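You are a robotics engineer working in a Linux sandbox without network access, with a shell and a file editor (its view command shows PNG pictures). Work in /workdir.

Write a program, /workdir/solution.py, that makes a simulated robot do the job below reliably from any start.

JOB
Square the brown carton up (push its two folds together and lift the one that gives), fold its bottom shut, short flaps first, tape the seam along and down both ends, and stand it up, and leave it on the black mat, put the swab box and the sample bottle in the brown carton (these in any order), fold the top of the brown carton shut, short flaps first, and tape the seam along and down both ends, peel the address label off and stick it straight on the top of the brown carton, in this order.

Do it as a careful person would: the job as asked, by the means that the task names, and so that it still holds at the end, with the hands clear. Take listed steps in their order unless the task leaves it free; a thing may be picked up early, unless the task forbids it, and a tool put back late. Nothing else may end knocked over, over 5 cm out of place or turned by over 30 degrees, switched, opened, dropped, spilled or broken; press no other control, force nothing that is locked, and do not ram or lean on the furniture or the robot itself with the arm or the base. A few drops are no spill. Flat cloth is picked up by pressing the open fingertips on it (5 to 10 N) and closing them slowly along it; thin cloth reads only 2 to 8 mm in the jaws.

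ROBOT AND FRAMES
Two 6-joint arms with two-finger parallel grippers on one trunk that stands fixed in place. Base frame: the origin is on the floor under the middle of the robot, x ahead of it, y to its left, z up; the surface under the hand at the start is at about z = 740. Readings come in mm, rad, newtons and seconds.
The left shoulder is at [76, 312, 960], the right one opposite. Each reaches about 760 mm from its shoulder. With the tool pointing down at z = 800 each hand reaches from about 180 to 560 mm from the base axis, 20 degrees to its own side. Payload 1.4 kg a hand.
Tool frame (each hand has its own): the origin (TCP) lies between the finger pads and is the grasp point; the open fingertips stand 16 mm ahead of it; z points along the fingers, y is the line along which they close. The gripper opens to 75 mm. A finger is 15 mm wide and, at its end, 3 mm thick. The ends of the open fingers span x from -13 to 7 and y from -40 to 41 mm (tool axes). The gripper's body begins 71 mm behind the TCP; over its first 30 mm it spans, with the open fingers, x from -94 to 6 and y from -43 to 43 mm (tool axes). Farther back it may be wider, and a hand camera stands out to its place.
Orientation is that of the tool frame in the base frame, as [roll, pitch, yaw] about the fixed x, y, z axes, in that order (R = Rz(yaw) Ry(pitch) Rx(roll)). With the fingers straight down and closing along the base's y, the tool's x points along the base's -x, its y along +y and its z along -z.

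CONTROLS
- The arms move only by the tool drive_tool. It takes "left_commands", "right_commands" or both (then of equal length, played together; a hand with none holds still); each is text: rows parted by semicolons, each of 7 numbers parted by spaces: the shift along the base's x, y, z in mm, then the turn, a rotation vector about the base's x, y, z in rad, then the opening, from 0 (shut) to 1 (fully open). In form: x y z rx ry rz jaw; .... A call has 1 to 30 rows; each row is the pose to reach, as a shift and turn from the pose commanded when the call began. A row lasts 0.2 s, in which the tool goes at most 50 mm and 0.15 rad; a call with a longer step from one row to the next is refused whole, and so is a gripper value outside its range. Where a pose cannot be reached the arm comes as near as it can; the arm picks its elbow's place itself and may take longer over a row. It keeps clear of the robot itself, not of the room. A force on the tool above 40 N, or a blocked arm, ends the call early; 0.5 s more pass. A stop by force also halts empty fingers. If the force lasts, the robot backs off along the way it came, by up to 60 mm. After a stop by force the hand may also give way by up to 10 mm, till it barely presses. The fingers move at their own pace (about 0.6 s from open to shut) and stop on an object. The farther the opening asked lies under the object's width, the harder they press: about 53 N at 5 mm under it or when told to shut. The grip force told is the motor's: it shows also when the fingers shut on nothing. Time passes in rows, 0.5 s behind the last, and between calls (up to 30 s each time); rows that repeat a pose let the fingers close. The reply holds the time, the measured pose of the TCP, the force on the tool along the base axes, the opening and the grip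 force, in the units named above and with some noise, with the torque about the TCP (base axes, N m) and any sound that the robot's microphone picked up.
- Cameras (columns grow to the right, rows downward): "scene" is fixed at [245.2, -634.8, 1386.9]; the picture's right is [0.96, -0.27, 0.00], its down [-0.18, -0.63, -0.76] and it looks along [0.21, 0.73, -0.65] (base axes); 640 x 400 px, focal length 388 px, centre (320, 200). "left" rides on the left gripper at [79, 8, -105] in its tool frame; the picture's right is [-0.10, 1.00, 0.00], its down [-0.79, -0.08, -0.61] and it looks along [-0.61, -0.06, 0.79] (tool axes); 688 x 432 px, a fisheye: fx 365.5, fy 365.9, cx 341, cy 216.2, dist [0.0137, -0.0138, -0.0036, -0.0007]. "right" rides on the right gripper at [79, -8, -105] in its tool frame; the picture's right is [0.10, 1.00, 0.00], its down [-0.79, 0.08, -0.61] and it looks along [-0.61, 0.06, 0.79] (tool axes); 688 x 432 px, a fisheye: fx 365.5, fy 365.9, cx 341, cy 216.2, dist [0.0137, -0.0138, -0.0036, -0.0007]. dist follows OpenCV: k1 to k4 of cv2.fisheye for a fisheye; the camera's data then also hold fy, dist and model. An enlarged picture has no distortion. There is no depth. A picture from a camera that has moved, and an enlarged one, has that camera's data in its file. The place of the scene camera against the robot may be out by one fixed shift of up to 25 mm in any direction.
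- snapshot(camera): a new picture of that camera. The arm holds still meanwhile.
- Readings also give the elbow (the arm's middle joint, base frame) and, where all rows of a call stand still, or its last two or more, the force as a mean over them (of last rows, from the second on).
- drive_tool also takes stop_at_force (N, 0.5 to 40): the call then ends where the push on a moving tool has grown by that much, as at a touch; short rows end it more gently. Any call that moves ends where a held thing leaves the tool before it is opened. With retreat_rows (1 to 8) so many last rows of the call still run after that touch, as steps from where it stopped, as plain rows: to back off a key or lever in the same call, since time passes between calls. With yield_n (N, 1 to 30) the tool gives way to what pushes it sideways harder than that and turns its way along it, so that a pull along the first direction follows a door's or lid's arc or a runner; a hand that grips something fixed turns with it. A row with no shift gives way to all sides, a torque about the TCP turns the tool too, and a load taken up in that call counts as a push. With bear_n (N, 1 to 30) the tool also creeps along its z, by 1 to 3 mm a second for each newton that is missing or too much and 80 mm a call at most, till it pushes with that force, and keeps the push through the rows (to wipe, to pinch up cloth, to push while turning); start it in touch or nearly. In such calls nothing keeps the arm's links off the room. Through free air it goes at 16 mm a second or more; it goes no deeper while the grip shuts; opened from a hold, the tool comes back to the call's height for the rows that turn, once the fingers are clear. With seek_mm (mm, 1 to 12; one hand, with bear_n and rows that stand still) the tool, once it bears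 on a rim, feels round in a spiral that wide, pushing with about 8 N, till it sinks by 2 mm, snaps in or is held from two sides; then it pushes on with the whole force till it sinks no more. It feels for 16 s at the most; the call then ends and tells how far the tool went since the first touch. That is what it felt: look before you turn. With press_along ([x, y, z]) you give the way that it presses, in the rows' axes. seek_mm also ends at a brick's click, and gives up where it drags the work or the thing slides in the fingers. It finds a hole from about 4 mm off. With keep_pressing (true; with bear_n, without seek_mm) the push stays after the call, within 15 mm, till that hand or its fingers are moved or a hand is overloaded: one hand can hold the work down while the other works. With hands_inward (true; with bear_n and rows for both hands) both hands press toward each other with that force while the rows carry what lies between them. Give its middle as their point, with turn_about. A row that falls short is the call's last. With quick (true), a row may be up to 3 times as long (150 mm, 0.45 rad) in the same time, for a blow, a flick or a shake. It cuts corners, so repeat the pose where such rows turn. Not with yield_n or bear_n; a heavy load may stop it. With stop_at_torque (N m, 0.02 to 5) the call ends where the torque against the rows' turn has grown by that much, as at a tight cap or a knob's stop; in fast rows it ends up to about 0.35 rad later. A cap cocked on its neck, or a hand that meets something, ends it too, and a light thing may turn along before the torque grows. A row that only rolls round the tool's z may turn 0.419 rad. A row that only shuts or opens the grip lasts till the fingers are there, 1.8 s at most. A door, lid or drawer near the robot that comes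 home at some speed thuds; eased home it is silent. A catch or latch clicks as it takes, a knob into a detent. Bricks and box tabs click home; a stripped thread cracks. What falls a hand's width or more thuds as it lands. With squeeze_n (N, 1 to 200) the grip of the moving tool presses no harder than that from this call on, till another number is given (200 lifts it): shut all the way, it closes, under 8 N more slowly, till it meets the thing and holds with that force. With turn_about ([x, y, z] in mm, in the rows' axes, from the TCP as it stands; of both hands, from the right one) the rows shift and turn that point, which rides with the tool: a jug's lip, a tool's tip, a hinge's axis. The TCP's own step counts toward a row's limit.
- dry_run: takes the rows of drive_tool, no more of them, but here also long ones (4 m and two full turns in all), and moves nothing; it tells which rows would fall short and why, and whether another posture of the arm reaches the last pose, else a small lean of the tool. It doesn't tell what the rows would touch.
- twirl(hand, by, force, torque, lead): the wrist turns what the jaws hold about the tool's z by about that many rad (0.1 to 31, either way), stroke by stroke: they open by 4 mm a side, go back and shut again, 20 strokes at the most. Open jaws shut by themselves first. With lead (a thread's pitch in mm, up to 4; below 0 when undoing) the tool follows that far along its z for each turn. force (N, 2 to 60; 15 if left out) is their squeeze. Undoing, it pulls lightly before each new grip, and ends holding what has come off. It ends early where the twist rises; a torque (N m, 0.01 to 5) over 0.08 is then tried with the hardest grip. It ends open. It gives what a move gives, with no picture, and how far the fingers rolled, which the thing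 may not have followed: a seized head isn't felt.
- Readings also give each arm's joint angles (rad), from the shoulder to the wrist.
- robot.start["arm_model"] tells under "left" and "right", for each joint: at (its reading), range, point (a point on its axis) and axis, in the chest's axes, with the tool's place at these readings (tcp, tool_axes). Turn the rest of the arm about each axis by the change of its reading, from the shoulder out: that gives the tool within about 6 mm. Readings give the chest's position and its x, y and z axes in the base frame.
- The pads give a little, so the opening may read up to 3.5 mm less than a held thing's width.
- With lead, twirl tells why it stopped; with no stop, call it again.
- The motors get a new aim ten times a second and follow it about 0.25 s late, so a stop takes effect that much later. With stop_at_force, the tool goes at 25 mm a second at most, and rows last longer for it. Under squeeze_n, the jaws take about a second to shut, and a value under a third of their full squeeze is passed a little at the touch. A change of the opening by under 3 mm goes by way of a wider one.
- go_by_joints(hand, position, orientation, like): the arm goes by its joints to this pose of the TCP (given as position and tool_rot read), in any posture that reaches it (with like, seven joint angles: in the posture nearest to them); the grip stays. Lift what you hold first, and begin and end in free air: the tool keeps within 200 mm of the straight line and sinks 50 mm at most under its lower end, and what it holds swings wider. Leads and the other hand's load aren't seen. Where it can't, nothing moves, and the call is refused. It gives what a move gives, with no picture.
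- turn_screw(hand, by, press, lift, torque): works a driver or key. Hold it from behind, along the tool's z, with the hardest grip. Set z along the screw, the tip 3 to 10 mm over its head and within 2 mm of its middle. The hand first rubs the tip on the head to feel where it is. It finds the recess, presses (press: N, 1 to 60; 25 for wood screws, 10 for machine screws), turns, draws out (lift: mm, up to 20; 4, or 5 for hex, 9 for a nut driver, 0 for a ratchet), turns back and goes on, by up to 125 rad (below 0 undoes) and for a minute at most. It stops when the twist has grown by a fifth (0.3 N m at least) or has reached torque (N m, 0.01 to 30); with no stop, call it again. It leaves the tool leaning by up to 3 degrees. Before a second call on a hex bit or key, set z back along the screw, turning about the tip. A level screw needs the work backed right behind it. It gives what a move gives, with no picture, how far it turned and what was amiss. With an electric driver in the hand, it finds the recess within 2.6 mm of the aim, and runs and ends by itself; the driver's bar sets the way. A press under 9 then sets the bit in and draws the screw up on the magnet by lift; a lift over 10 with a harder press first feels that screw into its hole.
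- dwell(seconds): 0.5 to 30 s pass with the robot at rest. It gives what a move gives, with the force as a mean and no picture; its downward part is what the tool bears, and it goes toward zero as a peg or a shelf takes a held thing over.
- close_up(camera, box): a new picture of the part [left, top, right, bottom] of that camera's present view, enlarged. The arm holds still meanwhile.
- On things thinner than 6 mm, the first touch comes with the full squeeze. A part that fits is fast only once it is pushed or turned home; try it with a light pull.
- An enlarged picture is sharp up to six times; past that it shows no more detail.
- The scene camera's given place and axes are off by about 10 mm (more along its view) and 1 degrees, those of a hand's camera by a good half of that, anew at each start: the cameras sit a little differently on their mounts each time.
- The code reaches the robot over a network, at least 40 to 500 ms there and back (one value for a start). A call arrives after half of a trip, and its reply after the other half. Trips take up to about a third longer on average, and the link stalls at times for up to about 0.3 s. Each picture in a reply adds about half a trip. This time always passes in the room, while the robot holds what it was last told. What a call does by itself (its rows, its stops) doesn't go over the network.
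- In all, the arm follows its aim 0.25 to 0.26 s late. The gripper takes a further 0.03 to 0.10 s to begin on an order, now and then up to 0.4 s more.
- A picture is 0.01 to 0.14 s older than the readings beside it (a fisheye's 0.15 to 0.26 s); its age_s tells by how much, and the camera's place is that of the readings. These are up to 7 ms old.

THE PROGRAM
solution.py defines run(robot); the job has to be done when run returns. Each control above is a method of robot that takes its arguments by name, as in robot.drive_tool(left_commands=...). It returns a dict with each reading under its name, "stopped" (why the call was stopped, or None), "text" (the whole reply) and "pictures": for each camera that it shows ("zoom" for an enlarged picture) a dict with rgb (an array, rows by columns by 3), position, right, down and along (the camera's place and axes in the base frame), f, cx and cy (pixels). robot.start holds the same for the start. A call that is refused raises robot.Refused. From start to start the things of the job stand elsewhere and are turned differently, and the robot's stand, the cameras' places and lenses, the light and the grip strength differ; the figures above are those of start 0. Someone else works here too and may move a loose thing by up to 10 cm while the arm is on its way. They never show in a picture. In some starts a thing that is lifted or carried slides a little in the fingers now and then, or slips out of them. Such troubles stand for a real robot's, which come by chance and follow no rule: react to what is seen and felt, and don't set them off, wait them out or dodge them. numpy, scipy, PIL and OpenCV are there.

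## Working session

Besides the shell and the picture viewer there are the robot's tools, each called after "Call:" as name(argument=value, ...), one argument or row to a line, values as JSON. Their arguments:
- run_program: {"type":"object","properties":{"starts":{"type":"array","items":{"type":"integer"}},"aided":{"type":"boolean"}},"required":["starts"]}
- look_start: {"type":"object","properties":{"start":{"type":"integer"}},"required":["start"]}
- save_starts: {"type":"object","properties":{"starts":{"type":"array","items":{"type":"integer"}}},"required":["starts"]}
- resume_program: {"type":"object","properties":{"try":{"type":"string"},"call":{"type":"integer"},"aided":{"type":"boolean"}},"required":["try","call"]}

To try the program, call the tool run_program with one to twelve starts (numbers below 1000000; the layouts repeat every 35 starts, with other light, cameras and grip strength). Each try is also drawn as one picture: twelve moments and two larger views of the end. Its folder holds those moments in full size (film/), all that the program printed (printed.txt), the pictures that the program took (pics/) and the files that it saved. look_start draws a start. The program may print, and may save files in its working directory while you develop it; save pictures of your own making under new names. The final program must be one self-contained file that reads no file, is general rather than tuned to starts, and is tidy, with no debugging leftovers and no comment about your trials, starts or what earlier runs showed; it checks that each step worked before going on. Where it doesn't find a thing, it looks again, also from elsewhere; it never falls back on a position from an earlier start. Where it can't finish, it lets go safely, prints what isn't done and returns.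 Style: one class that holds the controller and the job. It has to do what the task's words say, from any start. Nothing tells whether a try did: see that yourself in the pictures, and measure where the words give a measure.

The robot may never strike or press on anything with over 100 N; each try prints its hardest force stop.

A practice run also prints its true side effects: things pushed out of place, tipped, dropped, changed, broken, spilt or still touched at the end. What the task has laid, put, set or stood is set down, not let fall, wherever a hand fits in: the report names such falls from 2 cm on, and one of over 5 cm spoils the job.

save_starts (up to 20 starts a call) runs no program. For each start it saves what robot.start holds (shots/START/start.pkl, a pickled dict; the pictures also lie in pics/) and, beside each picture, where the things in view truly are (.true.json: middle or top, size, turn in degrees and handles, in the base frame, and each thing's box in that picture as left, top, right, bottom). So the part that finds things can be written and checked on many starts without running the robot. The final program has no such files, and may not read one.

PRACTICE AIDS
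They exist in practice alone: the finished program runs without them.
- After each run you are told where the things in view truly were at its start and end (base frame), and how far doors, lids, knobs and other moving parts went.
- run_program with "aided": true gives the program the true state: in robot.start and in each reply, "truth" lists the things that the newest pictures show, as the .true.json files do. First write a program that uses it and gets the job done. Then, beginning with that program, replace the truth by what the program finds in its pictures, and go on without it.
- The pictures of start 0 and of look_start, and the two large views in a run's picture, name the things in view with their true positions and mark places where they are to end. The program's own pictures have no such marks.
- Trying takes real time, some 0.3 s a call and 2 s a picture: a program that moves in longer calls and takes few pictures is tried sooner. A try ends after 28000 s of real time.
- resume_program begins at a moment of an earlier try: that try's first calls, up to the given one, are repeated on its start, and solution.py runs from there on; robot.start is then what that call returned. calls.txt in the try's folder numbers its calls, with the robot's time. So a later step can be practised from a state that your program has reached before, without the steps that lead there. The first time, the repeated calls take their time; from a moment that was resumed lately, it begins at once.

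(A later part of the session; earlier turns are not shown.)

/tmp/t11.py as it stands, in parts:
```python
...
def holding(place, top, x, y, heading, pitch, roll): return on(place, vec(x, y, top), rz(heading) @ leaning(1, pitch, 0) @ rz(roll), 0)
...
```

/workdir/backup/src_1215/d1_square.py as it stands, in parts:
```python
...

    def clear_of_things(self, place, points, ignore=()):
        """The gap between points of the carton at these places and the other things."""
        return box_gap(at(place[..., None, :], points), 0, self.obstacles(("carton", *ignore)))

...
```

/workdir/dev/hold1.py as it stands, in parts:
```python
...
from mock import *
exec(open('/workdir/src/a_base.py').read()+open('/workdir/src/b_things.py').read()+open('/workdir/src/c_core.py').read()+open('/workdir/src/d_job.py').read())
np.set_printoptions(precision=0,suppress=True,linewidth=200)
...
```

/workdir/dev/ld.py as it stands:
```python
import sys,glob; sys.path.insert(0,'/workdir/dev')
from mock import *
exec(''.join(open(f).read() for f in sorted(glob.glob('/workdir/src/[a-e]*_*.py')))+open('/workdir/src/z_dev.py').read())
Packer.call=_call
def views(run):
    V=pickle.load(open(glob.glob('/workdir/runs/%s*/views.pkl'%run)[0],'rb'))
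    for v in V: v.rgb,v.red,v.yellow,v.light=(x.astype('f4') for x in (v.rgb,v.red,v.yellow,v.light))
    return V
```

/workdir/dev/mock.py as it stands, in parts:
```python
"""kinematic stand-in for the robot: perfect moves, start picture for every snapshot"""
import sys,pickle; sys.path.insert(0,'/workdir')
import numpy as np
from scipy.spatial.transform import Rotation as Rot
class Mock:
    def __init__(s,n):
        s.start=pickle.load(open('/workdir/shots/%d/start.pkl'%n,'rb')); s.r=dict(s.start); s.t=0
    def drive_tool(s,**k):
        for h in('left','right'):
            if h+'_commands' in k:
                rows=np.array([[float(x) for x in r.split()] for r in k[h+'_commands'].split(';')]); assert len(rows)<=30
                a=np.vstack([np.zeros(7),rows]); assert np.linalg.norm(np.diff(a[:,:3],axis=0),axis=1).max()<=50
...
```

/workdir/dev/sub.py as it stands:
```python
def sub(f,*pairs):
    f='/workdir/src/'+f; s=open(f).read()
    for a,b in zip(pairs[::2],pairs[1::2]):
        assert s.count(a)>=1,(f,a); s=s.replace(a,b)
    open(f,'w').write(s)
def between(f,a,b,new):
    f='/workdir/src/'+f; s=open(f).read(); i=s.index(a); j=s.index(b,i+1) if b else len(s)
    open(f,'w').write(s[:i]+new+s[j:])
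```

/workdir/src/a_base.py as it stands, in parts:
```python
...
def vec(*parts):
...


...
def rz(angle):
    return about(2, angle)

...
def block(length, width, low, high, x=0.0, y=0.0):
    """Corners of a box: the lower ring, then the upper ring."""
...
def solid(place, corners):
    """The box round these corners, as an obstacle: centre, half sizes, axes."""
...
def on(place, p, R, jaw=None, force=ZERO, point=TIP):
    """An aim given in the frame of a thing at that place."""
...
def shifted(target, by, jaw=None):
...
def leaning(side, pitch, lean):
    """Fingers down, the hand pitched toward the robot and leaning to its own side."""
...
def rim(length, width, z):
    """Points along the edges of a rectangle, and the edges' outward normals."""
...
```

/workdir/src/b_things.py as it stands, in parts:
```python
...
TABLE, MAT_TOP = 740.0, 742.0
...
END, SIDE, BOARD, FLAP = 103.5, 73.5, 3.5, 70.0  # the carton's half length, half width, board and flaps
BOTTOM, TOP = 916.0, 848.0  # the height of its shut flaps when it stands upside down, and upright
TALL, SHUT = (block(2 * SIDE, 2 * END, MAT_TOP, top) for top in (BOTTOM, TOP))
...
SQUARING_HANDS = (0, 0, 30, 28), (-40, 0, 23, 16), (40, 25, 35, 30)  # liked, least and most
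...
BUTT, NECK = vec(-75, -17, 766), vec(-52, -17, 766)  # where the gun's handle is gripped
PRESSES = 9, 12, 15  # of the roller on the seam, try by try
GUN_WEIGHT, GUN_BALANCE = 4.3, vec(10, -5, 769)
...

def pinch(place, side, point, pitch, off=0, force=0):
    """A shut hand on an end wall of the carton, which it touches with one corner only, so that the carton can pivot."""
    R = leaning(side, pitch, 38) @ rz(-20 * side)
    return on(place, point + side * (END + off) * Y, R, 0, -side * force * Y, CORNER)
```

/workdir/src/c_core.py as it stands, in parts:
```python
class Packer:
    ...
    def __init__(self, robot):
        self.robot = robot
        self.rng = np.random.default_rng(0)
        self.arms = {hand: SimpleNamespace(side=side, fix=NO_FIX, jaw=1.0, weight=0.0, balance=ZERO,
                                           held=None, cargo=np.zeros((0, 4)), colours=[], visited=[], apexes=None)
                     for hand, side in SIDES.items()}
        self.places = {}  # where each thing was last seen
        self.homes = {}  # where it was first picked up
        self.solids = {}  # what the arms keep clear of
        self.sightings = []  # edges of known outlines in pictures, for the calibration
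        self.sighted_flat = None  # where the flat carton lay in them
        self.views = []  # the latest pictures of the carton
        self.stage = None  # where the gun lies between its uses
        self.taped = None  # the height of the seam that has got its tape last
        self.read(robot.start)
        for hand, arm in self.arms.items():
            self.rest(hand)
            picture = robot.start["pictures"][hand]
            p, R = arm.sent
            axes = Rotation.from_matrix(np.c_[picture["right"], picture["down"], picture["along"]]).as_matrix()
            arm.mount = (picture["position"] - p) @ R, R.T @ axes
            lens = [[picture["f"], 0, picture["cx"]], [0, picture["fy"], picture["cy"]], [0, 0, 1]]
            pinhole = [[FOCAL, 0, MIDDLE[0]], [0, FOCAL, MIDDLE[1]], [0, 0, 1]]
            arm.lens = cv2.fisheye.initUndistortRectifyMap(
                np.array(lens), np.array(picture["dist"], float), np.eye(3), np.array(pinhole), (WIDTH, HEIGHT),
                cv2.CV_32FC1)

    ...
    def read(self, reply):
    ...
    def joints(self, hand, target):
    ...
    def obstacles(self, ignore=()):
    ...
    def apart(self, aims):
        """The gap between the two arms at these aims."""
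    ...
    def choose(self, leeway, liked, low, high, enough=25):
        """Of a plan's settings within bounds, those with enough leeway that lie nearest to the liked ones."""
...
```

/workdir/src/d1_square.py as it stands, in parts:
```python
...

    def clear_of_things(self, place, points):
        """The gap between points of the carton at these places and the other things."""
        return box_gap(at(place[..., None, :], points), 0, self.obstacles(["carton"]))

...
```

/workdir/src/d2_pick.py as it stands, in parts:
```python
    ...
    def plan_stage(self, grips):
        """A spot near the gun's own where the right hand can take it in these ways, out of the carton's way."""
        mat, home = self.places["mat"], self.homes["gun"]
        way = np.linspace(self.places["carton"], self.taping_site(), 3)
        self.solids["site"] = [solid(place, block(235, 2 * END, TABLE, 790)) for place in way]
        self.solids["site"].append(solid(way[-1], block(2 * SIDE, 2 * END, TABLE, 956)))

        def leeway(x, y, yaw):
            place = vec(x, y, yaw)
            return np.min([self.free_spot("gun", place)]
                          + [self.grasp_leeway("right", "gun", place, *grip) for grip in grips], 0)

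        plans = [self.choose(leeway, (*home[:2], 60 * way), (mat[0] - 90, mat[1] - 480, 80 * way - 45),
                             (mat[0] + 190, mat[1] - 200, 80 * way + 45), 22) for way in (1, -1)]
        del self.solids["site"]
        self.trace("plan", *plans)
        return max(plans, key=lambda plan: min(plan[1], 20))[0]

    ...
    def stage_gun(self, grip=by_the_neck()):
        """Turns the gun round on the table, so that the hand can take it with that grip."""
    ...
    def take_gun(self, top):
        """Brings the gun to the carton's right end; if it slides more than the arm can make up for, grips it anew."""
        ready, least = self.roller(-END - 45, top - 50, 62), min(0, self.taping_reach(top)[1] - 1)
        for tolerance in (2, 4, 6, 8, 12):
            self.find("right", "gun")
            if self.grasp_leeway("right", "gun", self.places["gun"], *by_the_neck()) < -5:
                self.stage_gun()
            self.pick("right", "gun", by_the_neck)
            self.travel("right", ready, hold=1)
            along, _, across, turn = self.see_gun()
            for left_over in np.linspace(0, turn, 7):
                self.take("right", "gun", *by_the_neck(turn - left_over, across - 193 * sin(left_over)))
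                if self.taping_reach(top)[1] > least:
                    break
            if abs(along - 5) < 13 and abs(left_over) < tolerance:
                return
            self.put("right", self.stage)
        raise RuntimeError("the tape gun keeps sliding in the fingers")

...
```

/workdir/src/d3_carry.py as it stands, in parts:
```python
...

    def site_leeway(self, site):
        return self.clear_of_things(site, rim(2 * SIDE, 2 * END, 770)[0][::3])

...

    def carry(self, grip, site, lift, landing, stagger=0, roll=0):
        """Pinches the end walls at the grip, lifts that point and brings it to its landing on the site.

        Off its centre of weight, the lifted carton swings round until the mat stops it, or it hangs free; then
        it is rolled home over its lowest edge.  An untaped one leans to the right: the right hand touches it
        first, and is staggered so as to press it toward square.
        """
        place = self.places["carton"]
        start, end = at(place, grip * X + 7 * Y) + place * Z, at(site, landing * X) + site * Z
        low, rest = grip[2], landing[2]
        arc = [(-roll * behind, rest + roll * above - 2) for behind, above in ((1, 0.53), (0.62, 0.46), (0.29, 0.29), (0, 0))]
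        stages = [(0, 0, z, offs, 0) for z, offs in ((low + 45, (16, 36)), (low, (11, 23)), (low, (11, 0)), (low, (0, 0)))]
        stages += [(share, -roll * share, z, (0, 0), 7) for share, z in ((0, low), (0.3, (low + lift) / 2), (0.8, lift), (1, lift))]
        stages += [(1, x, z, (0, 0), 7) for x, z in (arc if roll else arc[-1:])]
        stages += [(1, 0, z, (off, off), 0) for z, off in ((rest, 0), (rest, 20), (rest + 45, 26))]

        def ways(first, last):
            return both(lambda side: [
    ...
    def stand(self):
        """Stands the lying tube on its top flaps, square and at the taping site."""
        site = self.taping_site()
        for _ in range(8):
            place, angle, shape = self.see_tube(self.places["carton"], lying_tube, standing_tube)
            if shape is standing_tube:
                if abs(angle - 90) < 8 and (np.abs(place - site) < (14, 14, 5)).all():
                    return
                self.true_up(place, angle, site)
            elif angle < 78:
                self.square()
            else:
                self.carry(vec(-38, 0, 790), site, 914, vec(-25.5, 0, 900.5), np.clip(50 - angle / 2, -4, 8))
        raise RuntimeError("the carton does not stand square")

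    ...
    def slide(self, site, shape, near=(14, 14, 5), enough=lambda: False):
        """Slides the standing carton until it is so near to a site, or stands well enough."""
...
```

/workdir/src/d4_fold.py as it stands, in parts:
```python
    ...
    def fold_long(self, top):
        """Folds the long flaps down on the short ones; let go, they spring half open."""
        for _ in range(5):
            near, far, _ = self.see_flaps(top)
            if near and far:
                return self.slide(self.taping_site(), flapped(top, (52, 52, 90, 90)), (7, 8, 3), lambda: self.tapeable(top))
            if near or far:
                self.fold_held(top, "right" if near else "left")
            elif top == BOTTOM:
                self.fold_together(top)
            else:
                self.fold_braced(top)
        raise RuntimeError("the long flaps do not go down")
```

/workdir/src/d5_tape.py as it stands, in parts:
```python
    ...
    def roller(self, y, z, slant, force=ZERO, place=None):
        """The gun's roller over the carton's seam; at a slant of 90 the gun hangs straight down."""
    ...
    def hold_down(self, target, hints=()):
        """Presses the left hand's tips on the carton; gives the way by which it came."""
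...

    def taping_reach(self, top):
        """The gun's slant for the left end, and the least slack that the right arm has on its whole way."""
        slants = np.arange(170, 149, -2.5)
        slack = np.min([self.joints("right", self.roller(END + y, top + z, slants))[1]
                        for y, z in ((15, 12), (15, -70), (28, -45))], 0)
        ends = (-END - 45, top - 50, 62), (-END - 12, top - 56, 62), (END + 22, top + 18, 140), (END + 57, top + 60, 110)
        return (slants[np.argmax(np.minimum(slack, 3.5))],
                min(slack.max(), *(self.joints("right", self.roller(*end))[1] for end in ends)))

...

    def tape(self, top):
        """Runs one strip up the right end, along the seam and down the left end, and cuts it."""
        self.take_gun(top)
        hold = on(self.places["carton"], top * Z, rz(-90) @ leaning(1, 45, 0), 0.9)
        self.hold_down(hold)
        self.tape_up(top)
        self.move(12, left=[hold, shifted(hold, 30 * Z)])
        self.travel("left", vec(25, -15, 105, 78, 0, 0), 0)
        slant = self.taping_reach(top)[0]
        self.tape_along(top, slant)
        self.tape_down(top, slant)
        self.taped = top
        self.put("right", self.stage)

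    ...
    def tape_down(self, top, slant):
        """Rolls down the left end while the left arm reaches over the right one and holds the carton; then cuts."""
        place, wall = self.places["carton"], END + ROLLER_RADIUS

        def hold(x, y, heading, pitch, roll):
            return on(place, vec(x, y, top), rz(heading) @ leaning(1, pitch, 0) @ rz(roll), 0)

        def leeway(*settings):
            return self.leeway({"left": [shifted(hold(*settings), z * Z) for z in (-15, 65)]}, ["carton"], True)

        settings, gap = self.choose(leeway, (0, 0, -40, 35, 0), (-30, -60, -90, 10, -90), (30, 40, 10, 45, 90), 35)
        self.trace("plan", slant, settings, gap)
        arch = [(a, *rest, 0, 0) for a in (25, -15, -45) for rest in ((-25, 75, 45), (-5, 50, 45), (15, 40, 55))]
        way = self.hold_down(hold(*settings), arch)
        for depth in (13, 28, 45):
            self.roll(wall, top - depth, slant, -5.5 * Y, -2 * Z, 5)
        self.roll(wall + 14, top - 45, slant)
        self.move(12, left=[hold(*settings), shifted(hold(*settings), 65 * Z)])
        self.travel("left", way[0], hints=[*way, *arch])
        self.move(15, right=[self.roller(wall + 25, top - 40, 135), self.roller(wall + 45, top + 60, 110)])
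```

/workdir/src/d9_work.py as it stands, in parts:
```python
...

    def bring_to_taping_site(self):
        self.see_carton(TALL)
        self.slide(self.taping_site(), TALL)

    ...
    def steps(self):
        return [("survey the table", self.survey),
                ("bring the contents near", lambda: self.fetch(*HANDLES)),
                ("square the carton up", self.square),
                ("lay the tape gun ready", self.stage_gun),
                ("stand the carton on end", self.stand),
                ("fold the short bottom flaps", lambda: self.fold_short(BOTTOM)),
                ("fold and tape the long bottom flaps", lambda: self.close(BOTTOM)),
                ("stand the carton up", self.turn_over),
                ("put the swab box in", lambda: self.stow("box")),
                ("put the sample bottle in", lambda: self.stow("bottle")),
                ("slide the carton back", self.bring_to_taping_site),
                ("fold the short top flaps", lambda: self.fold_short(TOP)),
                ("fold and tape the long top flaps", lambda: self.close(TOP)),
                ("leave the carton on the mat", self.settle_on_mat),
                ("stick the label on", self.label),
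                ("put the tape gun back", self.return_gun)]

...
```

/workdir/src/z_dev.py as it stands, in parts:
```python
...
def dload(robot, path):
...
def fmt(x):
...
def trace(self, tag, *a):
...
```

```bash
cd /workdir; cat > /tmp/e4.py <<'EOF'
exec(open('/workdir/dev/sub.py').read())
between('d5_tape.py', '    def taping_reach(', '    def tape(self', '''    def taping_leeway(self, place, top, slant):
        """The leeway of the right arm on its way with the gun, and of the left one where it reaches over that."""
        def slack(*way):
            return np.min([self.joints("right", self.roller(y, top + z, tilt, place=place))[1] for y, z, tilt in way], 0)

        def hold(settings):
            rolling = self.roller(END + 22, top - 10, slant, place=place)
            targets = [shifted(holding(place, top, *settings), z * Z) for z in (-15, 65)]
            return np.min([np.minimum(self.apart({"left": target, "right": rolling}) - 12,
                                      3 * self.joints("left", target)[1]) for target in targets], 0)

        return np.min([5 * slack((-END - 45, -50, 62), (-END - 12, -56, 62), (END + 22, 18, 140), (END + 57, 60, 110)) + 5,
                       5 * slack((END + 15, 12, slant), (END + 15, -70, slant), (END + 28, -45, slant)),
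                       np.max([hold(settings) for settings in HOLDS], 0)], 0)

    def taping_reach(self, top, place):
        """The gun's slant for the left end of the carton at that place, and the arms' leeway."""
        slants = np.arange(170, 146, -2.5)
        leeway = self.taping_leeway(place + 0 * slants[:, None], top, slants)
        return slants[np.argmax(np.minimum(leeway, 17))], leeway.max()

    def tapeable(self, top):
        """Whether the carton stands about as well for taping as on its site."""
        place, site = self.places["carton"], self.sites[top]
        enough = min(11, self.taping_reach(top, site)[1] - 2)
        return self.taping_reach(top, place)[1] > enough and (np.abs(place - site) < (45, 45, 12)).all()

''')
sub('d5_tape.py', 'slant = self.taping_reach(top)[0]', 'slant = self.taping_reach(top, self.places["carton"])[0]',
'''        def hold(x, y, heading, pitch, roll):
            return on(place, vec(x, y, top), rz(heading) @ leaning(1, pitch, 0) @ rz(roll), 0)

        def leeway(*settings):
            return self.leeway({"left": [shifted(hold(*settings), z * Z) for z in (-15, 65)]}, ["carton"], True)
''', '''        def leeway(*settings):
            targets = [shifted(holding(place, top, *settings), z * Z) for z in (-15, 65)]
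            return self.leeway({"left": targets}, ["carton"], True)
''', '''        way = self.hold_down(hold(*settings), arch)
''', '''        hold = holding(place, top, *settings)
        way = self.hold_down(hold, arch)
''', '[hold(*settings), shifted(hold(*settings), 65 * Z)]', '[hold, shifted(hold, 65 * Z)]',
'self.trace("plan", slant, settings, gap)', 'self.trace("plan", "hold", slant, settings, gap, self.taping_reach(top, place))')
sub('b_things.py', '''PRESSES = ''', '''HOLDS = (-18, 30, -35, 40, -15), (-5, -5, -30, 39, 38)  # settings that often suit the left hand on the carton
PRESSES = ''', '''def pinch(''', '''def holding(place, top, x, y, heading, pitch, roll):
    """The shut left hand on the carton's top."""
    return on(place, vec(x, y, top), rz(heading) @ leaning(1, pitch, 0) @ rz(roll), 0)


def pinch(''')
between('d3_carry.py', '    def site_leeway', '    def carry(', '''    def site_leeway(self, site, ignore=()):
        return self.clear_of_things(site, rim(2 * SIDE, 2 * END, 770)[0][::3], ignore)

    def taping_site(self, top):
        """The free place on the mat that suits the arms best for taping at that height."""
        def leeway(x, y, yaw, slant):
            site = vec(x, y, yaw)
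            return np.minimum(self.site_leeway(site, ["gun"]) - 5, self.taping_leeway(site, top, slant))

        mat = self.places["mat"]
        low, high = (mat[0] - 60, mat[1] - 92, -4, 150), (mat[0] + 88, mat[1] + 75, 15, 170)
        settings, gap = self.choose(leeway, np.clip((460, -75, 6, 165), low, high), low, high, 20)
        self.trace("plan", "site", settings, gap)
        return settings[:3]

''')
sub('d3_carry.py', 'site = self.taping_site()\n', 'site = self.sites[BOTTOM]\n')
sub('d1_square.py', '''    def clear_of_things(self, place, points):''', '''    def clear_of_things(self, place, points, ignore=()):''', '''0, self.obstacles(["carton"]))''', '''0, self.obstacles(["carton", *ignore]))''')
sub('d4_fold.py', 'self.slide(self.taping_site(), ', 'self.slide(self.sites[top], ')
sub('d9_work.py', 'self.slide(self.taping_site(), TALL)', 'self.slide(self.sites[TOP], TALL)',
'''    def bring_to_taping_site''', '''    def prepare_taping(self):
        self.sites = {top: self.taping_site(top) for top in (BOTTOM, TOP)}
        self.stage_gun()

    def bring_to_taping_site''', 'ready", self.stage_gun)', 'ready", self.prepare_taping)')
sub('d2_pick.py', '''        way = np.linspace(self.places["carton"], self.taping_site(), 3)
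''', '''        way = np.linspace(self.places["carton"], self.sites[BOTTOM], 3)
''', '''        self.solids["site"].append(solid(way[-1], block(2 * SIDE, 2 * END, TABLE, 956)))
''', '''        self.solids["site"] += [solid(site, block(2 * SIDE, 2 * END, TABLE, top + 40)) for top, site in self.sites.items()]
''', '''        ready, least = self.roller(-END - 45, top - 50, 62), min(0, self.taping_reach(top)[1] - 1)
''', '''        place = self.places["carton"]
        ready, least = self.roller(-END - 45, top - 50, 62), min(4, self.taping_reach(top, place)[1] - 3)
''', 'if self.taping_reach(top)[1] > least', 'if self.taping_reach(top, place)[1] > least')
sub('c_core.py', '''        self.stage = None ''', '''        self.sites = {}  # where the carton is taped, by the height of its seam
        self.stage = None ''')
EOF
python3 /tmp/e4.py; ./res - >/dev/null; cat > /tmp/t12.py <<'EOF'
exec(open("/workdir/dev/ld.py").read())
import time
for d in sorted(glob.glob('runs/100_*')+glob.glob('runs/099_*')):
  try: P=dload(Mock(0),d+'/step2.pkl')
  except Exception: continue
  P.trace=lambda *a:None; t=time.time(); o=[]
  for top in (BOTTOM,TOP):
    s=P.taping_site(top); E=s+np.random.default_rng(0).uniform(-1,1,(12,3))*(7,8,3)
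    o+=[fmt(s),fmt(P.taping_reach(top,s)),fmt(np.sort([P.taping_reach(top,e)[1] for e in E])[[0,3]])]
  print(d[5:],fmt(P.places['mat'][:2]),*o,'%.1fs'%(time.time()-t))
EOF
python3 /tmp/t12.py
```

```text
099_start24 (382 55) (461 -37 11) (162 20) (5 11) (449 -37 10) (162 23) (8 16) 0.9s
099_start25 (489 -146) (460 -75 6) (170 35) (16 25) (460 -74 6) (168 34) (15 27) 0.8s
099_start26 (341 -53) (429 -84 3) (170 22) (4 17) (429 -76 6) (170 23) (5 17) 0.9s
099_start27 (435 -50) (460 -75 6) (170 32) (12 23) (460 -75 6) (165 37) (18 27) 0.8s
099_start28 (432 39) (476 -52 9) (165 23) (1.3 16) (449 -53 8) (162 28) (13 20) 0.9s
099_start29 (375 -48) (460 -75 6) (170 34) (8 22) (460 -75 6) (165 35) (16 23) 0.8s
099_start30 (430 -58) (463 -76 6) (170 22) (8 17) (460 -75 6) (168 31) (22 26) 0.9s
099_start31 (323 51) (411 -41 5) (158 9) (-7 2.3) (411 -41 5) (155 12) (-2.2 6) 0.9s
099_start32 (492 -17) (466 -75 5) (168 20) (8 17) (460 -75 6) (168 30) (18 25) 0.8s
099_start33 (472 -104) (460 -75 6) (170 34) (13 23) (461 -76 6) (168 31) (14 26) 0.9s
099_start34 (473 49) (482 -43 12) (168 22) (8 18) (463 -43 10) (160 27) (14 21) 0.9s
099_start6 (334 10) (422 -78 6) (170 24) (6 19) (422 -75 6) (170 32) (16 21) 0.8s
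100_start47 (486 -91) (460 -75 6) (170 35) (12 23) (460 -76 6) (168 29) (12 21) 0.8s
100_start51 (542 -135) (482 -77 6) (165 30) (5 18) (482 -80 6) (165 32) (15 21) 0.8s
100_start52 (447 7) (460 -75 6) (170 31) (12 22) (460 -74 6) (165 28) (10 22) 0.8s
100_start53 (335 -64) (423 -107 -0.5) (170 21) (2.4 16) (423 -107 2.7) (170 20) (5 15) 0.8s
100_start56 (418 41) (493 -51 10) (162 18) (1.9 11) (461 -51 7) (158 22) (12 18) 0.9s
100_start59 (383 53) (464 -39 10) (162 21) (5 11) (447 -39 10) (162 21) (6 15) 0.9s
100_start61 (341 -54) (429 -78 3) (170 22) (4 14) (429 -77 5) (170 24) (6 18) 0.9s
100_start63 (433 39) (464 -53 9) (165 21) (4 15) (452 -53 8) (162 26) (13 20) 0.9s
100_start65 (430 -59) (464 -76 6) (170 22) (8 17) (459 -75 6) (168 31) (20 26) 0.9s
100_start66 (323 51) (411 -41 5) (158 11) (-7 2.7) (411 -41 5) (155 12) (-1.9 5) 0.9s
100_start69 (473 46) (465 -46 10) (162 20) (6 12) (458 -46 10) (162 25) (13 21) 0.8s
```

```bash
cd /workdir; python3 - <<'EOF'
exec(open('/workdir/dev/sub.py').read())
sub('d3_carry.py','''        low, high = (mat[0] - 60, mat[1] - 92, -4, 150), (mat[0] + 88, mat[1] + 75, 15, 170)
        settings, gap = self.choose(leeway, np.clip((460, -75, 6, 165), low, high), low, high, 20)
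''','''        low, high = (mat[0] - 60, mat[1] - 112, -4, 150), (mat[0] + 88, mat[1] + 75, 15, 170)
        liked = np.clip((460, max(-75, mat[1] - 92), 6, 165), low, high)
        settings, gap = self.choose(leeway, liked, low, high, 20)
''')
EOF
for s in 100_start61 100_start66; do echo == $s; awk '/DONE 2/{exit} 1' runs/$s/log.txt | grep -vE "near|^[0-9]+ (locate|grip|put)" | sed -E 's/[BFLR][BT][=~]-?[0-9]+ ?//g' | cut -c1-135 | head -62; done
```

```text
== 100_start61
DONE 0 survey the table call 23 time 39.0
mat(4 -4 -1.2) flat(0.3 3 -0.8) apex (3 1.3 -15 3) (3 8 6 10) gun(0.1 4 1.1) box(0.4 4 -0.1) bottle(0.0 6 0.0) label(-0.2 4 0.2)
23 plan box False (180 0.0 0.0 12) 10
23 plan bottle False (-6 10 0.0 0.0) 14
27 lying_tube (351 -58 115) 1.0 C=[348 -60 744] y26 t0 
27 site (354 14 1.5 -15 7 30 25) -1.8 (351 -58 115) -673
27 drag (414 -29 115) (348 -48 72) 8 10
36 lying_tube (281 -42 83) 0.0 C=[281 -41 744] y-6 t0 
36 site (361 19 3 -27 6 28 26) -0.9 (281 -42 83) -161
36 drag (350 -50 83) (334 -57 61) 9 13
45 lying_tube (284 -42 77) 0.9 C=[279 -40 744] y-11 t0 
45 site (404 -40 7 13 0.7 28 28) -3 (284 -42 77) -159
45 drag (353 -57 77) (335 -77 61) 6 11
54 lying_tube (271 -46 71) 0.0 C=[271 -46 744] y-17 t0 
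54 site (349 17 0.3 -21 5 33 28) -3 (271 -46 71) -173
54 drag (337 -68 71) (332 -69 49) 5 13
63 lying_tube (275 -29 58) 0.0 C=[275 -31 744] y-31 t0 
63 site (355 14 1.9 -9 10 28 24) -2.4 (275 -29 58) -158
63 drag (335 -66 58) (345 -66 16) 6 11
72 lying_tube (321 -7 22) 1.4 C=[320  -5 744] y-66 t0 
72 site (359 14 0.3 -30 13 27 23) 4 (321 -7 22) -15
72 drag (348 -72 22) (359 -55 0.6) 10 12
81 lying_tube (351 11 5) 0.0 C=[350  14 744] y-84 t0 
81 site (350 15 -0.2 -9 10 28 26) -1.7 (351 11 5) -14
81 drag (357 -58 5) (345 -57 2.0) 12 12
90 lying_tube (347 16 5) 0.0 C=[347  15 744] y-85 t0 
90 site (355 13 -0.4 -32 9 29 23) 1.5 (347 16 5) -15
90 drag (353 -54 5) (357 -57 -0.3) 10 12
99 lying_tube (349 14 2.9) 3 C=[349  14 744] y-86 t0 
99 site (356 14 0.4 -34 8 28 22) 2.7 (349 14 2.9) -10
99 drag (352 -55 2.9) (360 -57 3) 8 14
108 lying_tube (349 16 2.8) 1.8 C=[349  14 744] y-86 t0 
108 site (359 12 -1.8 -2.5 14 28 24) -1.8 (349 16 2.8) -10
   [114] stopped in row 2 (left hand): the force on the tool passed its limit at 43 N (the readings are from after the stop); the comma
TROUBLE drive<move<_dmove<reach<open_tube<square RuntimeError('a move was cut short: stopped in row 2 (left hand): the force on the too
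122 lying_tube (351 11 2.9) 0.9 C=[349  14 744] y-86 t0 
122 site (356 15 0.4 -31 9 28 24) 2.4 (351 11 2.9) -9
122 drag (354 -59 2.9) (357 -53 0.2) 10 12
131 lying_tube (356 16 0.0) 1.4 C=[351  15 744] y-87 t0 
131 site (354 14 -0.5 -18 11 29 26) -0.4 (356 16 0.0) 2.2
136 floor -31 8 (28 25) (0.0 2.0) (7450 7495) l(324 132 744) F(0 0 7) r(325 -247 743) F(0 -1 9) C=[351  15 744] y-87 t0 
142 touch 338 l(326 114 748) F(1 10 -1) r(324 -224 752) F(0 -10 -2) C=[353  16 745] y-88 t0 
143 lift l(325 107 788) F(-4 23 4) r(323 -221 754) F(-1 -24 -1) C=[354  14 764] y-88 t12 LW=14
144 rock 321 -2.1 l(327 114 749) F(2 10 -2) r(323 -196 830) F(1 -11 4) C=[354  15 745] y-89 t1 LW=37
145 arc 50 -0.1 l(327 114 748) F(0 7 -2) r(323 -173 856) F(0 -7 4) C=[355  14 745] y-88 t1 LW=52
146 arc 70 -2.0 l(326 114 748) F(0 3 -2) r(323 -129 880) F(-2 -4 3) C=[354  13 746] y-88 t1 LW=74
147 arc 90 -2.8 l(327 114 748) F(1 2 -2) r(324 -81 887) F(-2 -3 2) C=[356  12 747] y-88 t2 LW=95
148 arc 110 12 l(330 116 748) F(2 7 -2) r(313 -53 873) F(-3 -9 1) C=[353 -20 753] y-92 t5 LW=121
150 over l(323 113 798) F(2 12 -8) r(313 -45 873) F(0 -12 25) C=[348 -13 778] y-93 t20 LW=135
151 off l(326 130 745) F(2 -2 -1) r(322 -113 887) F(0 2 4) C=[349 -10 744] y-95 t0 LW=89
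155 lying_tube (350 -23 -8) 96 C=[350 -13 744] y-96 t0 LW=91
== 100_start66
DONE 0 survey the table call 24 time 51.3
mat(-11 -0.9 -0.3) flat(0.4 -2.0 1.0) apex (16 1.0 -0.3 1.3) (0.5 0.7 5 1.8) gun(2.6 1.9 2.3) box(-0.2 3 -1.0) bottle(-2.4 2.7 0.0) lab
24 plan box False (0.0 9 0.0 12) -15
25 plan box True (0.0 36 2.3 35) 8
34 plan (316 300 60) 25
46 plan bottle False (-8 10 0.0 0.0) 12
50 lying_tube (316 64 -0.2) 1.7 C~[314  63 744] y-89 t0 
50 site (381 121 -6 -30 15 28 23) 9 (316 64 -0.2) -15
50 drag (316 -6 -0.2) (372 51 -6) 10 12
59 lying_tube (374 120 -5) 0.0 C~[313  64 744] y-89 t0 
59 site (354 130 -0.3 5 11 29 24) 2.3 (374 120 -5) 6
64 floor -34 10 (30 23) (2.0 0.0) (7457 7486) l(350 243 743) F(-1 2 12) r(315 -138 744) F(-2 -6 20) C~[313  64 744] y-89 t0 
70 touch 341 l(348 223 748) F(0 10 -1) r(319 -117 751) F(1 -10 -1) C~[313  64 744] y-89 t0 
71 lift l(349 217 788) F(2 25 1) r(322 -114 753) F(-1 -24 -3) C~[313  64 744] y-89 t0 
72 rock 339 13 l(353 227 746) F(1 13 -2) r(317 -101 826) F(-2 -13 0) C~[313  64 744] y-89 t0 
77 lying_tube (376 124 -5) 2.2 C=[374 122 744] y-95 t0 
77 site (355 130 0.2 -9 6 27 25) 0.9 (376 124 -5) 4
81 floor -29 10 (30 26) (2.0 0.0) (7457 7468) l(357 248 743) F(0 1 10) r(317 -135 744) F(-2 -5 18) C=[374 122 744] y-95 t0 
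87 touch 340 l(358 226 750) F(3 12 0) r(326 -113 749) F(0 -10 -1) C=[378 123 745] y-96 t0 
88 lift l(357 220 791) F(2 25 1) r(327 -109 751) F(-3 -24 -4) C=[378 122 773] y-96 t7 
89 rock 339 14 l(360 230 749) F(-1 12 -1) r(323 -98 823) F(-1 -14 2) C=[379 130 766] y-97 t13 
94 lying_tube (377 123 -6) 1.9 C=[377 126 744] y-96 t0 
94 site (357 130 -0.5 -10 8 29 22) 4 (377 123 -6) 5
99 floor -30 11 (30 25) (2.0 0.0) (7457 7497) l(357 246 744) F(-1 2 13) r(318 -136 743) F(-2 -4 16) C=[377 126 744] y-96 t0 
105 touch 291 l(350 202 768) F(2 0 0) r(333 -88 768) F(0 0 -1) C=[380 133 744] y-97 t0 
106 lift l(339 172 829) F(0 -1 0) r(341 -51 799) F(-1 -1 0) C=[380 133 744] y-97 t0 
107 rock 266 -10 l(350 199 772) F(0 0 0) r(337 -57 843) F(-1 0 -2) C=[380 133 744] y-97 t0 
108 arc 50 5 l(354 206 767) F(1 0 0) r(336 -40 863) F(-2 -1 -1) C=[380 133 744] y-97 t0 
109 arc 70 15 l(355 212 764) F(0 -1 0) r(338 -4 883) F(0 -1 1) C=[380 133 744] y-97 t0 
110 arc 90 25 l(357 216 762) F(-2 -2 1) r(340 37 888) F(-1 -2 0) C=[380 133 744] y-97 t0 
111 arc 110 24 l(357 216 762) F(-2 -1 1) r(344 85 878) F(-1 -1 0) C=[380 133 744] y-97 t0 
113 over l(354 206 817) F(0 0 -2) r(348 108 871) F(0 -2 0) C=[380 133 744] y-97 t0 
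114 off l(361 243 754) F(-1 -1 1) r(333 -5 883) F(3 1 0) C=[380 133 744] y-97 t0 
119 lying_tube (381 135 -6) 1.2 C=[380 133 744] y-97 t0 
119 site (366 146 3 -6 0.4 31 27) -1.0 (381 135 -6) -6
119 drag (374 65 -6) (359 63 5) 10 12
128 lying_tube (365 136 -0.5) 1.6 C~[364 133 744] y-90 t0 
128 site (359 122 -1.6 -18 10 31 24) 2.3 (365 136 -0.5) -2.7
128 drag (364 66 -0.5) (357 51 -1.7) 10 12
137 lying_tube (362 123 -0.5) 0.0 C=[362 126 744] y-91 t0 
137 site (361 151 3 4 4 28 27) -1.0 (362 123 -0.5) 1.4
141 floor -20 8 (30 23) (2.0 0.0) (7457 7483) l(343 244 744) F(0 3 15) r(337 -139 743) F(-1 -4 12) C=[362 126 744] y-91 t0 
147 touch 292 l(339 201 766) F(0 1 0) r(345 -91 763) F(0 -1 0) C=[364 138 744] y-90 t0 
148 lift l(333 171 825) F(1 0 -2) r(349 -54 791) F(2 0 -1) C=[364 138 744] y-90 t0 
149 rock 267 -10 l(338 197 769) F(-1 1 -1) r(347 -61 838) F(-1 0 -1) C=[364 138 744] y-90 t0 
150 arc 50 6 l(340 205 764) F(0 0 1) r(348 -44 860) F(-1 -2 0) C=[364 138 744] y-90 t0 
151 arc 70 15 l(341 210 761) F(1 0 0) r(347 -8 881) F(-3 -2 -1) C=[364 138 744] y-90 t0 
152 arc 90 25 l(341 214 759) F(0 0 -2) r(346 34 887) F(-2 -2 0) C=[364 138 744] y-90 t0 
153 arc 110 25 l(341 214 758) F(0 0 0) r(345 81 876) F(-2 -3 0) C=[364 138 744] y-90 t0 
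155 over l(341 204 814) F(1 0 0) r(346 106 869) F(-1 -2 0) C=[364 138 744] y-90 t0 
156 off l(345 236 753) F(-1 0 1) r(341 -8 882) F(3 2 1) C=[364 143 744] y-90 t0 
160 lying_tube (367 163 1.4) 0.8 C=[367 167 744] y-90 t0 
160 site (366 156 4 -1.1 10 29 29) -1.4 (367 163 1.4) -11
160 drag (368 93 1.4) (370 69 7) 11 13
170 lying_tube (365 152 2.2) 0.0 C~[364 150 744] y-87 t0 
170 site (356 132 -0.5 -4 6 30 23) 1.6 (365 152 2.2) -4
170 drag (367 82 2.2) (353 52 -2.5) 9 12
180 lying_tube (357 128 1.4) 0.0 C=[357 126 744] y-90 t0 
180 site (358 123 -0.6 -15 9 29 21) 4 (357 128 1.4) 1.6
185 floor -10 7 (30 23) (2.0 0.0) (7456 7464) l(344 250 742) F(1 2 12) r(351 -135 744) F(-2 -2 10) C=[357 126 744] y-90 t0 
191 touch 289 l(342 204 766) F(-1 0 0) r(357 -84 762) F(-2 0 1) C=[357 148 744] y-90 t0 
192 lift l(336 175 824) F(1 1 -1) r(356 -49 788) F(1 0 -1) C=[357 148 744] y-90 t0 
```

```bash
cd /workdir; awk '/DONE 2/{exit} 1' runs/100_start66/log.txt | grep -E "near|floor|touch" | sed -E 's/[BFLR][BT][=~]-?[0-9]+ ?//g' | cut -c1-110 | sed -n '8,21p;29,44p'; cat > /tmp/t13.py <<'EOF'
exec(open("/workdir/dev/ld.py").read())
for run in ('100_start61','100_start66','100_start53'):
    P=dload(Mock(0),'runs/%s/step1.pkl'%run); P.trace=lambda *a:None
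    mat=P.places['mat']; place=P.places['carton']
    print(run,*[k+fmt(v) for k,v in P.places.items()])
    bounds = (*place[:2], 0), (mat[0] - 70, mat[1] - 60, -13), (mat[0] + 90, mat[1] + 170, 13)
    S=dict(P.solids)
    for drop in ([],['box'],['bottle'],['box','bottle'],['gun'],['label'],['rack'],['box','bottle','gun']):
        P.solids={k:v for k,v in S.items() if k not in drop}
        print('  ',drop,*[fmt(P.choose(P.squaring_leeway, *np.hstack([bounds, SQUARING_HANDS]), 20)) for _ in range(2)])
EOF
./res - >/dev/null; python3 /tmp/t13.py
```

```text
70 touch 341 l(348 223 748) F(0 10 -1) r(319 -117 751) F(1 -10 -1) C~[313  64 744] y-89 t0 
81 floor -29 10 (30 26) (2.0 0.0) (7457 7468) l(357 248 743) F(0 1 10) r(317 -135 744) F(-2 -5 18) C=[374 122 
82 near 12 l(357 246 745) F(-4 1 2) r(322 -130 747) F(-1 -1 2) C=[374 122 744] y-95 t0 
83 near 12 l(357 244 746) F(-4 0 2) r(323 -129 747) F(-1 -2 1) C=[374 122 744] y-95 t0 
84 near 7 l(358 239 746) F(-1 0 1) r(324 -124 747) F(-2 0 1) C=[374 122 744] y-95 t0 
85 near 2 l(358 237 745) F(-1 7 5) r(323 -119 746) F(-1 0 0) C=[374 122 744] y-95 t0 
86 near -3 l(357 237 745) F(1 11 10) r(324 -115 747) F(0 0 1) C=[376 125 744] y-96 t0 
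87 touch 340 l(358 226 750) F(3 12 0) r(326 -113 749) F(0 -10 -1) C=[378 123 745] y-96 t0 
99 floor -30 11 (30 25) (2.0 0.0) (7457 7497) l(357 246 744) F(-1 2 13) r(318 -136 743) F(-2 -4 16) C=[377 126
100 near 12 l(357 245 745) F(-2 3 6) r(321 -130 747) F(0 1 -2) C=[377 126 744] y-96 t0 
101 near 12 l(357 245 745) F(-4 2 3) r(323 -130 749) F(0 0 -2) C=[377 126 744] y-96 t0 
102 near 7 l(357 244 745) F(-1 9 9) r(322 -124 750) F(0 -1 -1) C=[377 126 744] y-96 t0 
103 near 2 l(357 243 745) F(-1 9 11) r(323 -119 751) F(-1 -2 1) C=[377 126 744] y-96 t0 
104 near -3 l(357 243 745) F(0 12 11) r(323 -114 750) F(3 0 -2) C=[377 126 744] y-96 t0 
147 touch 292 l(339 201 766) F(0 1 0) r(345 -91 763) F(0 -1 0) C=[364 138 744] y-90 t0 
185 floor -10 7 (30 23) (2.0 0.0) (7456 7464) l(344 250 742) F(1 2 12) r(351 -135 744) F(-2 -2 10) C=[357 126 
186 near 12 l(345 247 744) F(-1 3 1) r(352 -130 746) F(-1 -1 0) C=[357 126 744] y-90 t0 
187 near 12 l(345 248 744) F(0 2 1) r(352 -130 746) F(0 0 0) C=[357 126 744] y-90 t0 
188 near 7 l(344 246 744) F(0 7 2) r(353 -124 747) F(-1 0 1) C=[357 126 744] y-90 t0 
189 near 2 l(344 246 745) F(1 8 3) r(353 -118 747) F(-1 1 0) C=[357 126 744] y-90 t0 
190 near -3 l(344 232 751) F(2 1 0) r(352 -114 745) F(-1 -1 1) C=[357 128 744] y-90 t0 
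191 touch 289 l(342 204 766) F(-1 0 0) r(357 -84 762) F(-2 0 1) C=[357 148 744] y-90 t0 
239 floor -20 5 (30 25) (2.0 0.0) (7457 7487) l(351 245 744) F(-2 3 13) r(331 -138 743) F(-1 -1 11) C~[347 125
240 near 12 l(351 242 746) F(-2 0 2) r(332 -132 749) F(0 0 -1) C~[347 125 744] y-86 t0 
241 near 12 l(351 242 745) F(1 1 2) r(335 -132 748) F(-2 0 1) C~[347 125 744] y-86 t0 
242 near 7 l(350 240 745) F(2 6 6) r(333 -127 749) F(-1 -1 2) C~[347 125 744] y-86 t0 
243 near 2 l(350 239 745) F(0 9 9) r(335 -121 750) F(-1 -1 0) C~[347 125 744] y-86 t0 
244 near -3 l(349 228 747) F(0 0 2) r(334 -116 749) F(-2 -2 0) C~[347 125 744] y-86 t0 
245 touch 338 l(348 224 749) F(1 11 0) r(337 -114 751) F(-3 -12 -1) C~[347 125 744] y-86 t0 
100_start61 mat(339 -54 -1.2) flat(410 -26 114) gun(359 -353 8) box(371 212 71) bottle(262 276 -1.2) label(478 230 -2.0) carton(346 -55 114)
   [] ((357 14 -1.0 -29 14 27 25) 3.0) ((354 9 -0.2 -19 13 30 21) 2.3)
   ['box'] ((364 26 0.1 -39 11 31 19) 13) ((364 31 -1.1 -31 14 29 23) 9)
   ['bottle'] ((352 14 0.3 -16 12 29 24) 0.3) ((404 -40 5 28 2.6 28 29) -2.6)
   ['box', 'bottle'] ((362 21 -0.4 -34 11 29 22) 10) ((358 22 -0.3 -29 12 31 26) 6)
   ['gun'] ((376 -74 1.0 -9 0.0 30 28) 22) ((372 -68 -0.3 -11 0.4 32 27) 20)
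   ['label'] ((386 36 -1.1 13 2.4 29 19) 8) ((389 36 -3 6 6 27 22) 6)
   ['rack'] ((349 13 0.0 -11 12 30 24) -1.2) ((355 14 1.1 -14 12 28 24) -1.0)
   ['box', 'bottle', 'gun'] ((373 -66 -0.4 -1.7 0.5 30 28) 21) ((386 -60 1.2 6 2.7 31 28) 22)
100_start66 mat(324 49 -0.3) flat(315 -9 1.7) gun(361 -247 16) box(316 300 60) bottle(219 354 -0.3) label(509 307 9) carton(313 61 1.7)
   [] ((359 127 -0.7 -12 10 30 24) 2.8) ((354 144 0.4 2.3 5 26 28) -1.3)
   ['box'] ((357 130 -0.6 -33 8 32 25) 4) ((357 130 -1.1 -25 7 29 24) 3)
   ['bottle'] ((354 132 -0.0 -3 7 32 26) 0.9) ((372 119 -5 -14 17 31 22) 6)
   ['box', 'bottle'] ((358 128 -1.5 -32 8 28 26) 2.5) ((357 126 -0.2 -33 9 33 22) 6)
   ['gun'] ((372 7 0.1 5 2.5 30 26) 21) ((374 33 1.0 5 6 30 30) 20)
   ['label'] ((358 131 -0.1 0.9 10 29 21) 6) ((363 129 0.2 -0.5 13 31 23) 3)
   ['rack'] ((357 133 -1.0 -14 7 29 25) 2.2) ((357 143 1.6 -6 3 29 27) -1.0)
   ['box', 'bottle', 'gun'] ((374 24 -0.8 1.0 2.8 31 25) 21) ((377 14 0.2 -8 0.0 33 24) 26)
100_start53 mat(335 -64 -2.4) flat(349 -106 -12) gun(359 -352 10) box(385 217 1.2) bottle(262 219 -2.4) label(544 196 -0.7) carton(363 -37 -12)
   [] ((367 34 -5 -0.8 4 30 26) 1.6) ((369 29 4 -6 4 28 21) 6)
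   ['box'] ((379 65 7 -4 3 31 29) 6) ((359 56 0.1 -0.7 2.8 27 24) 8)
   ['bottle'] ((363 27 2.0 6 8 27 22) 5) ((364 28 -2.2 -1.1 6 32 23) 4)
   ['box', 'bottle'] ((367 53 2.9 12 4 29 24) 7) ((361 58 0.8 -26 1.0 28 25) 8)
   ['gun'] ((388 -64 -1.1 0.7 2.7 31 29) 21) ((375 -50 -0.3 -4 3 28 29) 23)
   ['label'] ((365 20 -0.8 -35 9 30 19) 10) ((362 24 -1.1 -17 7 32 23) 5)
   ['rack'] ((365 23 -1.7 -11 8 32 21) 6) ((368 27 -0.6 -6 7 28 25) 2.1)
   ['box', 'bottle', 'gun'] ((379 -46 -1.1 -11 6 29 30) 24) ((376 -82 1.0 -3 0.1 28 27) 22)
```

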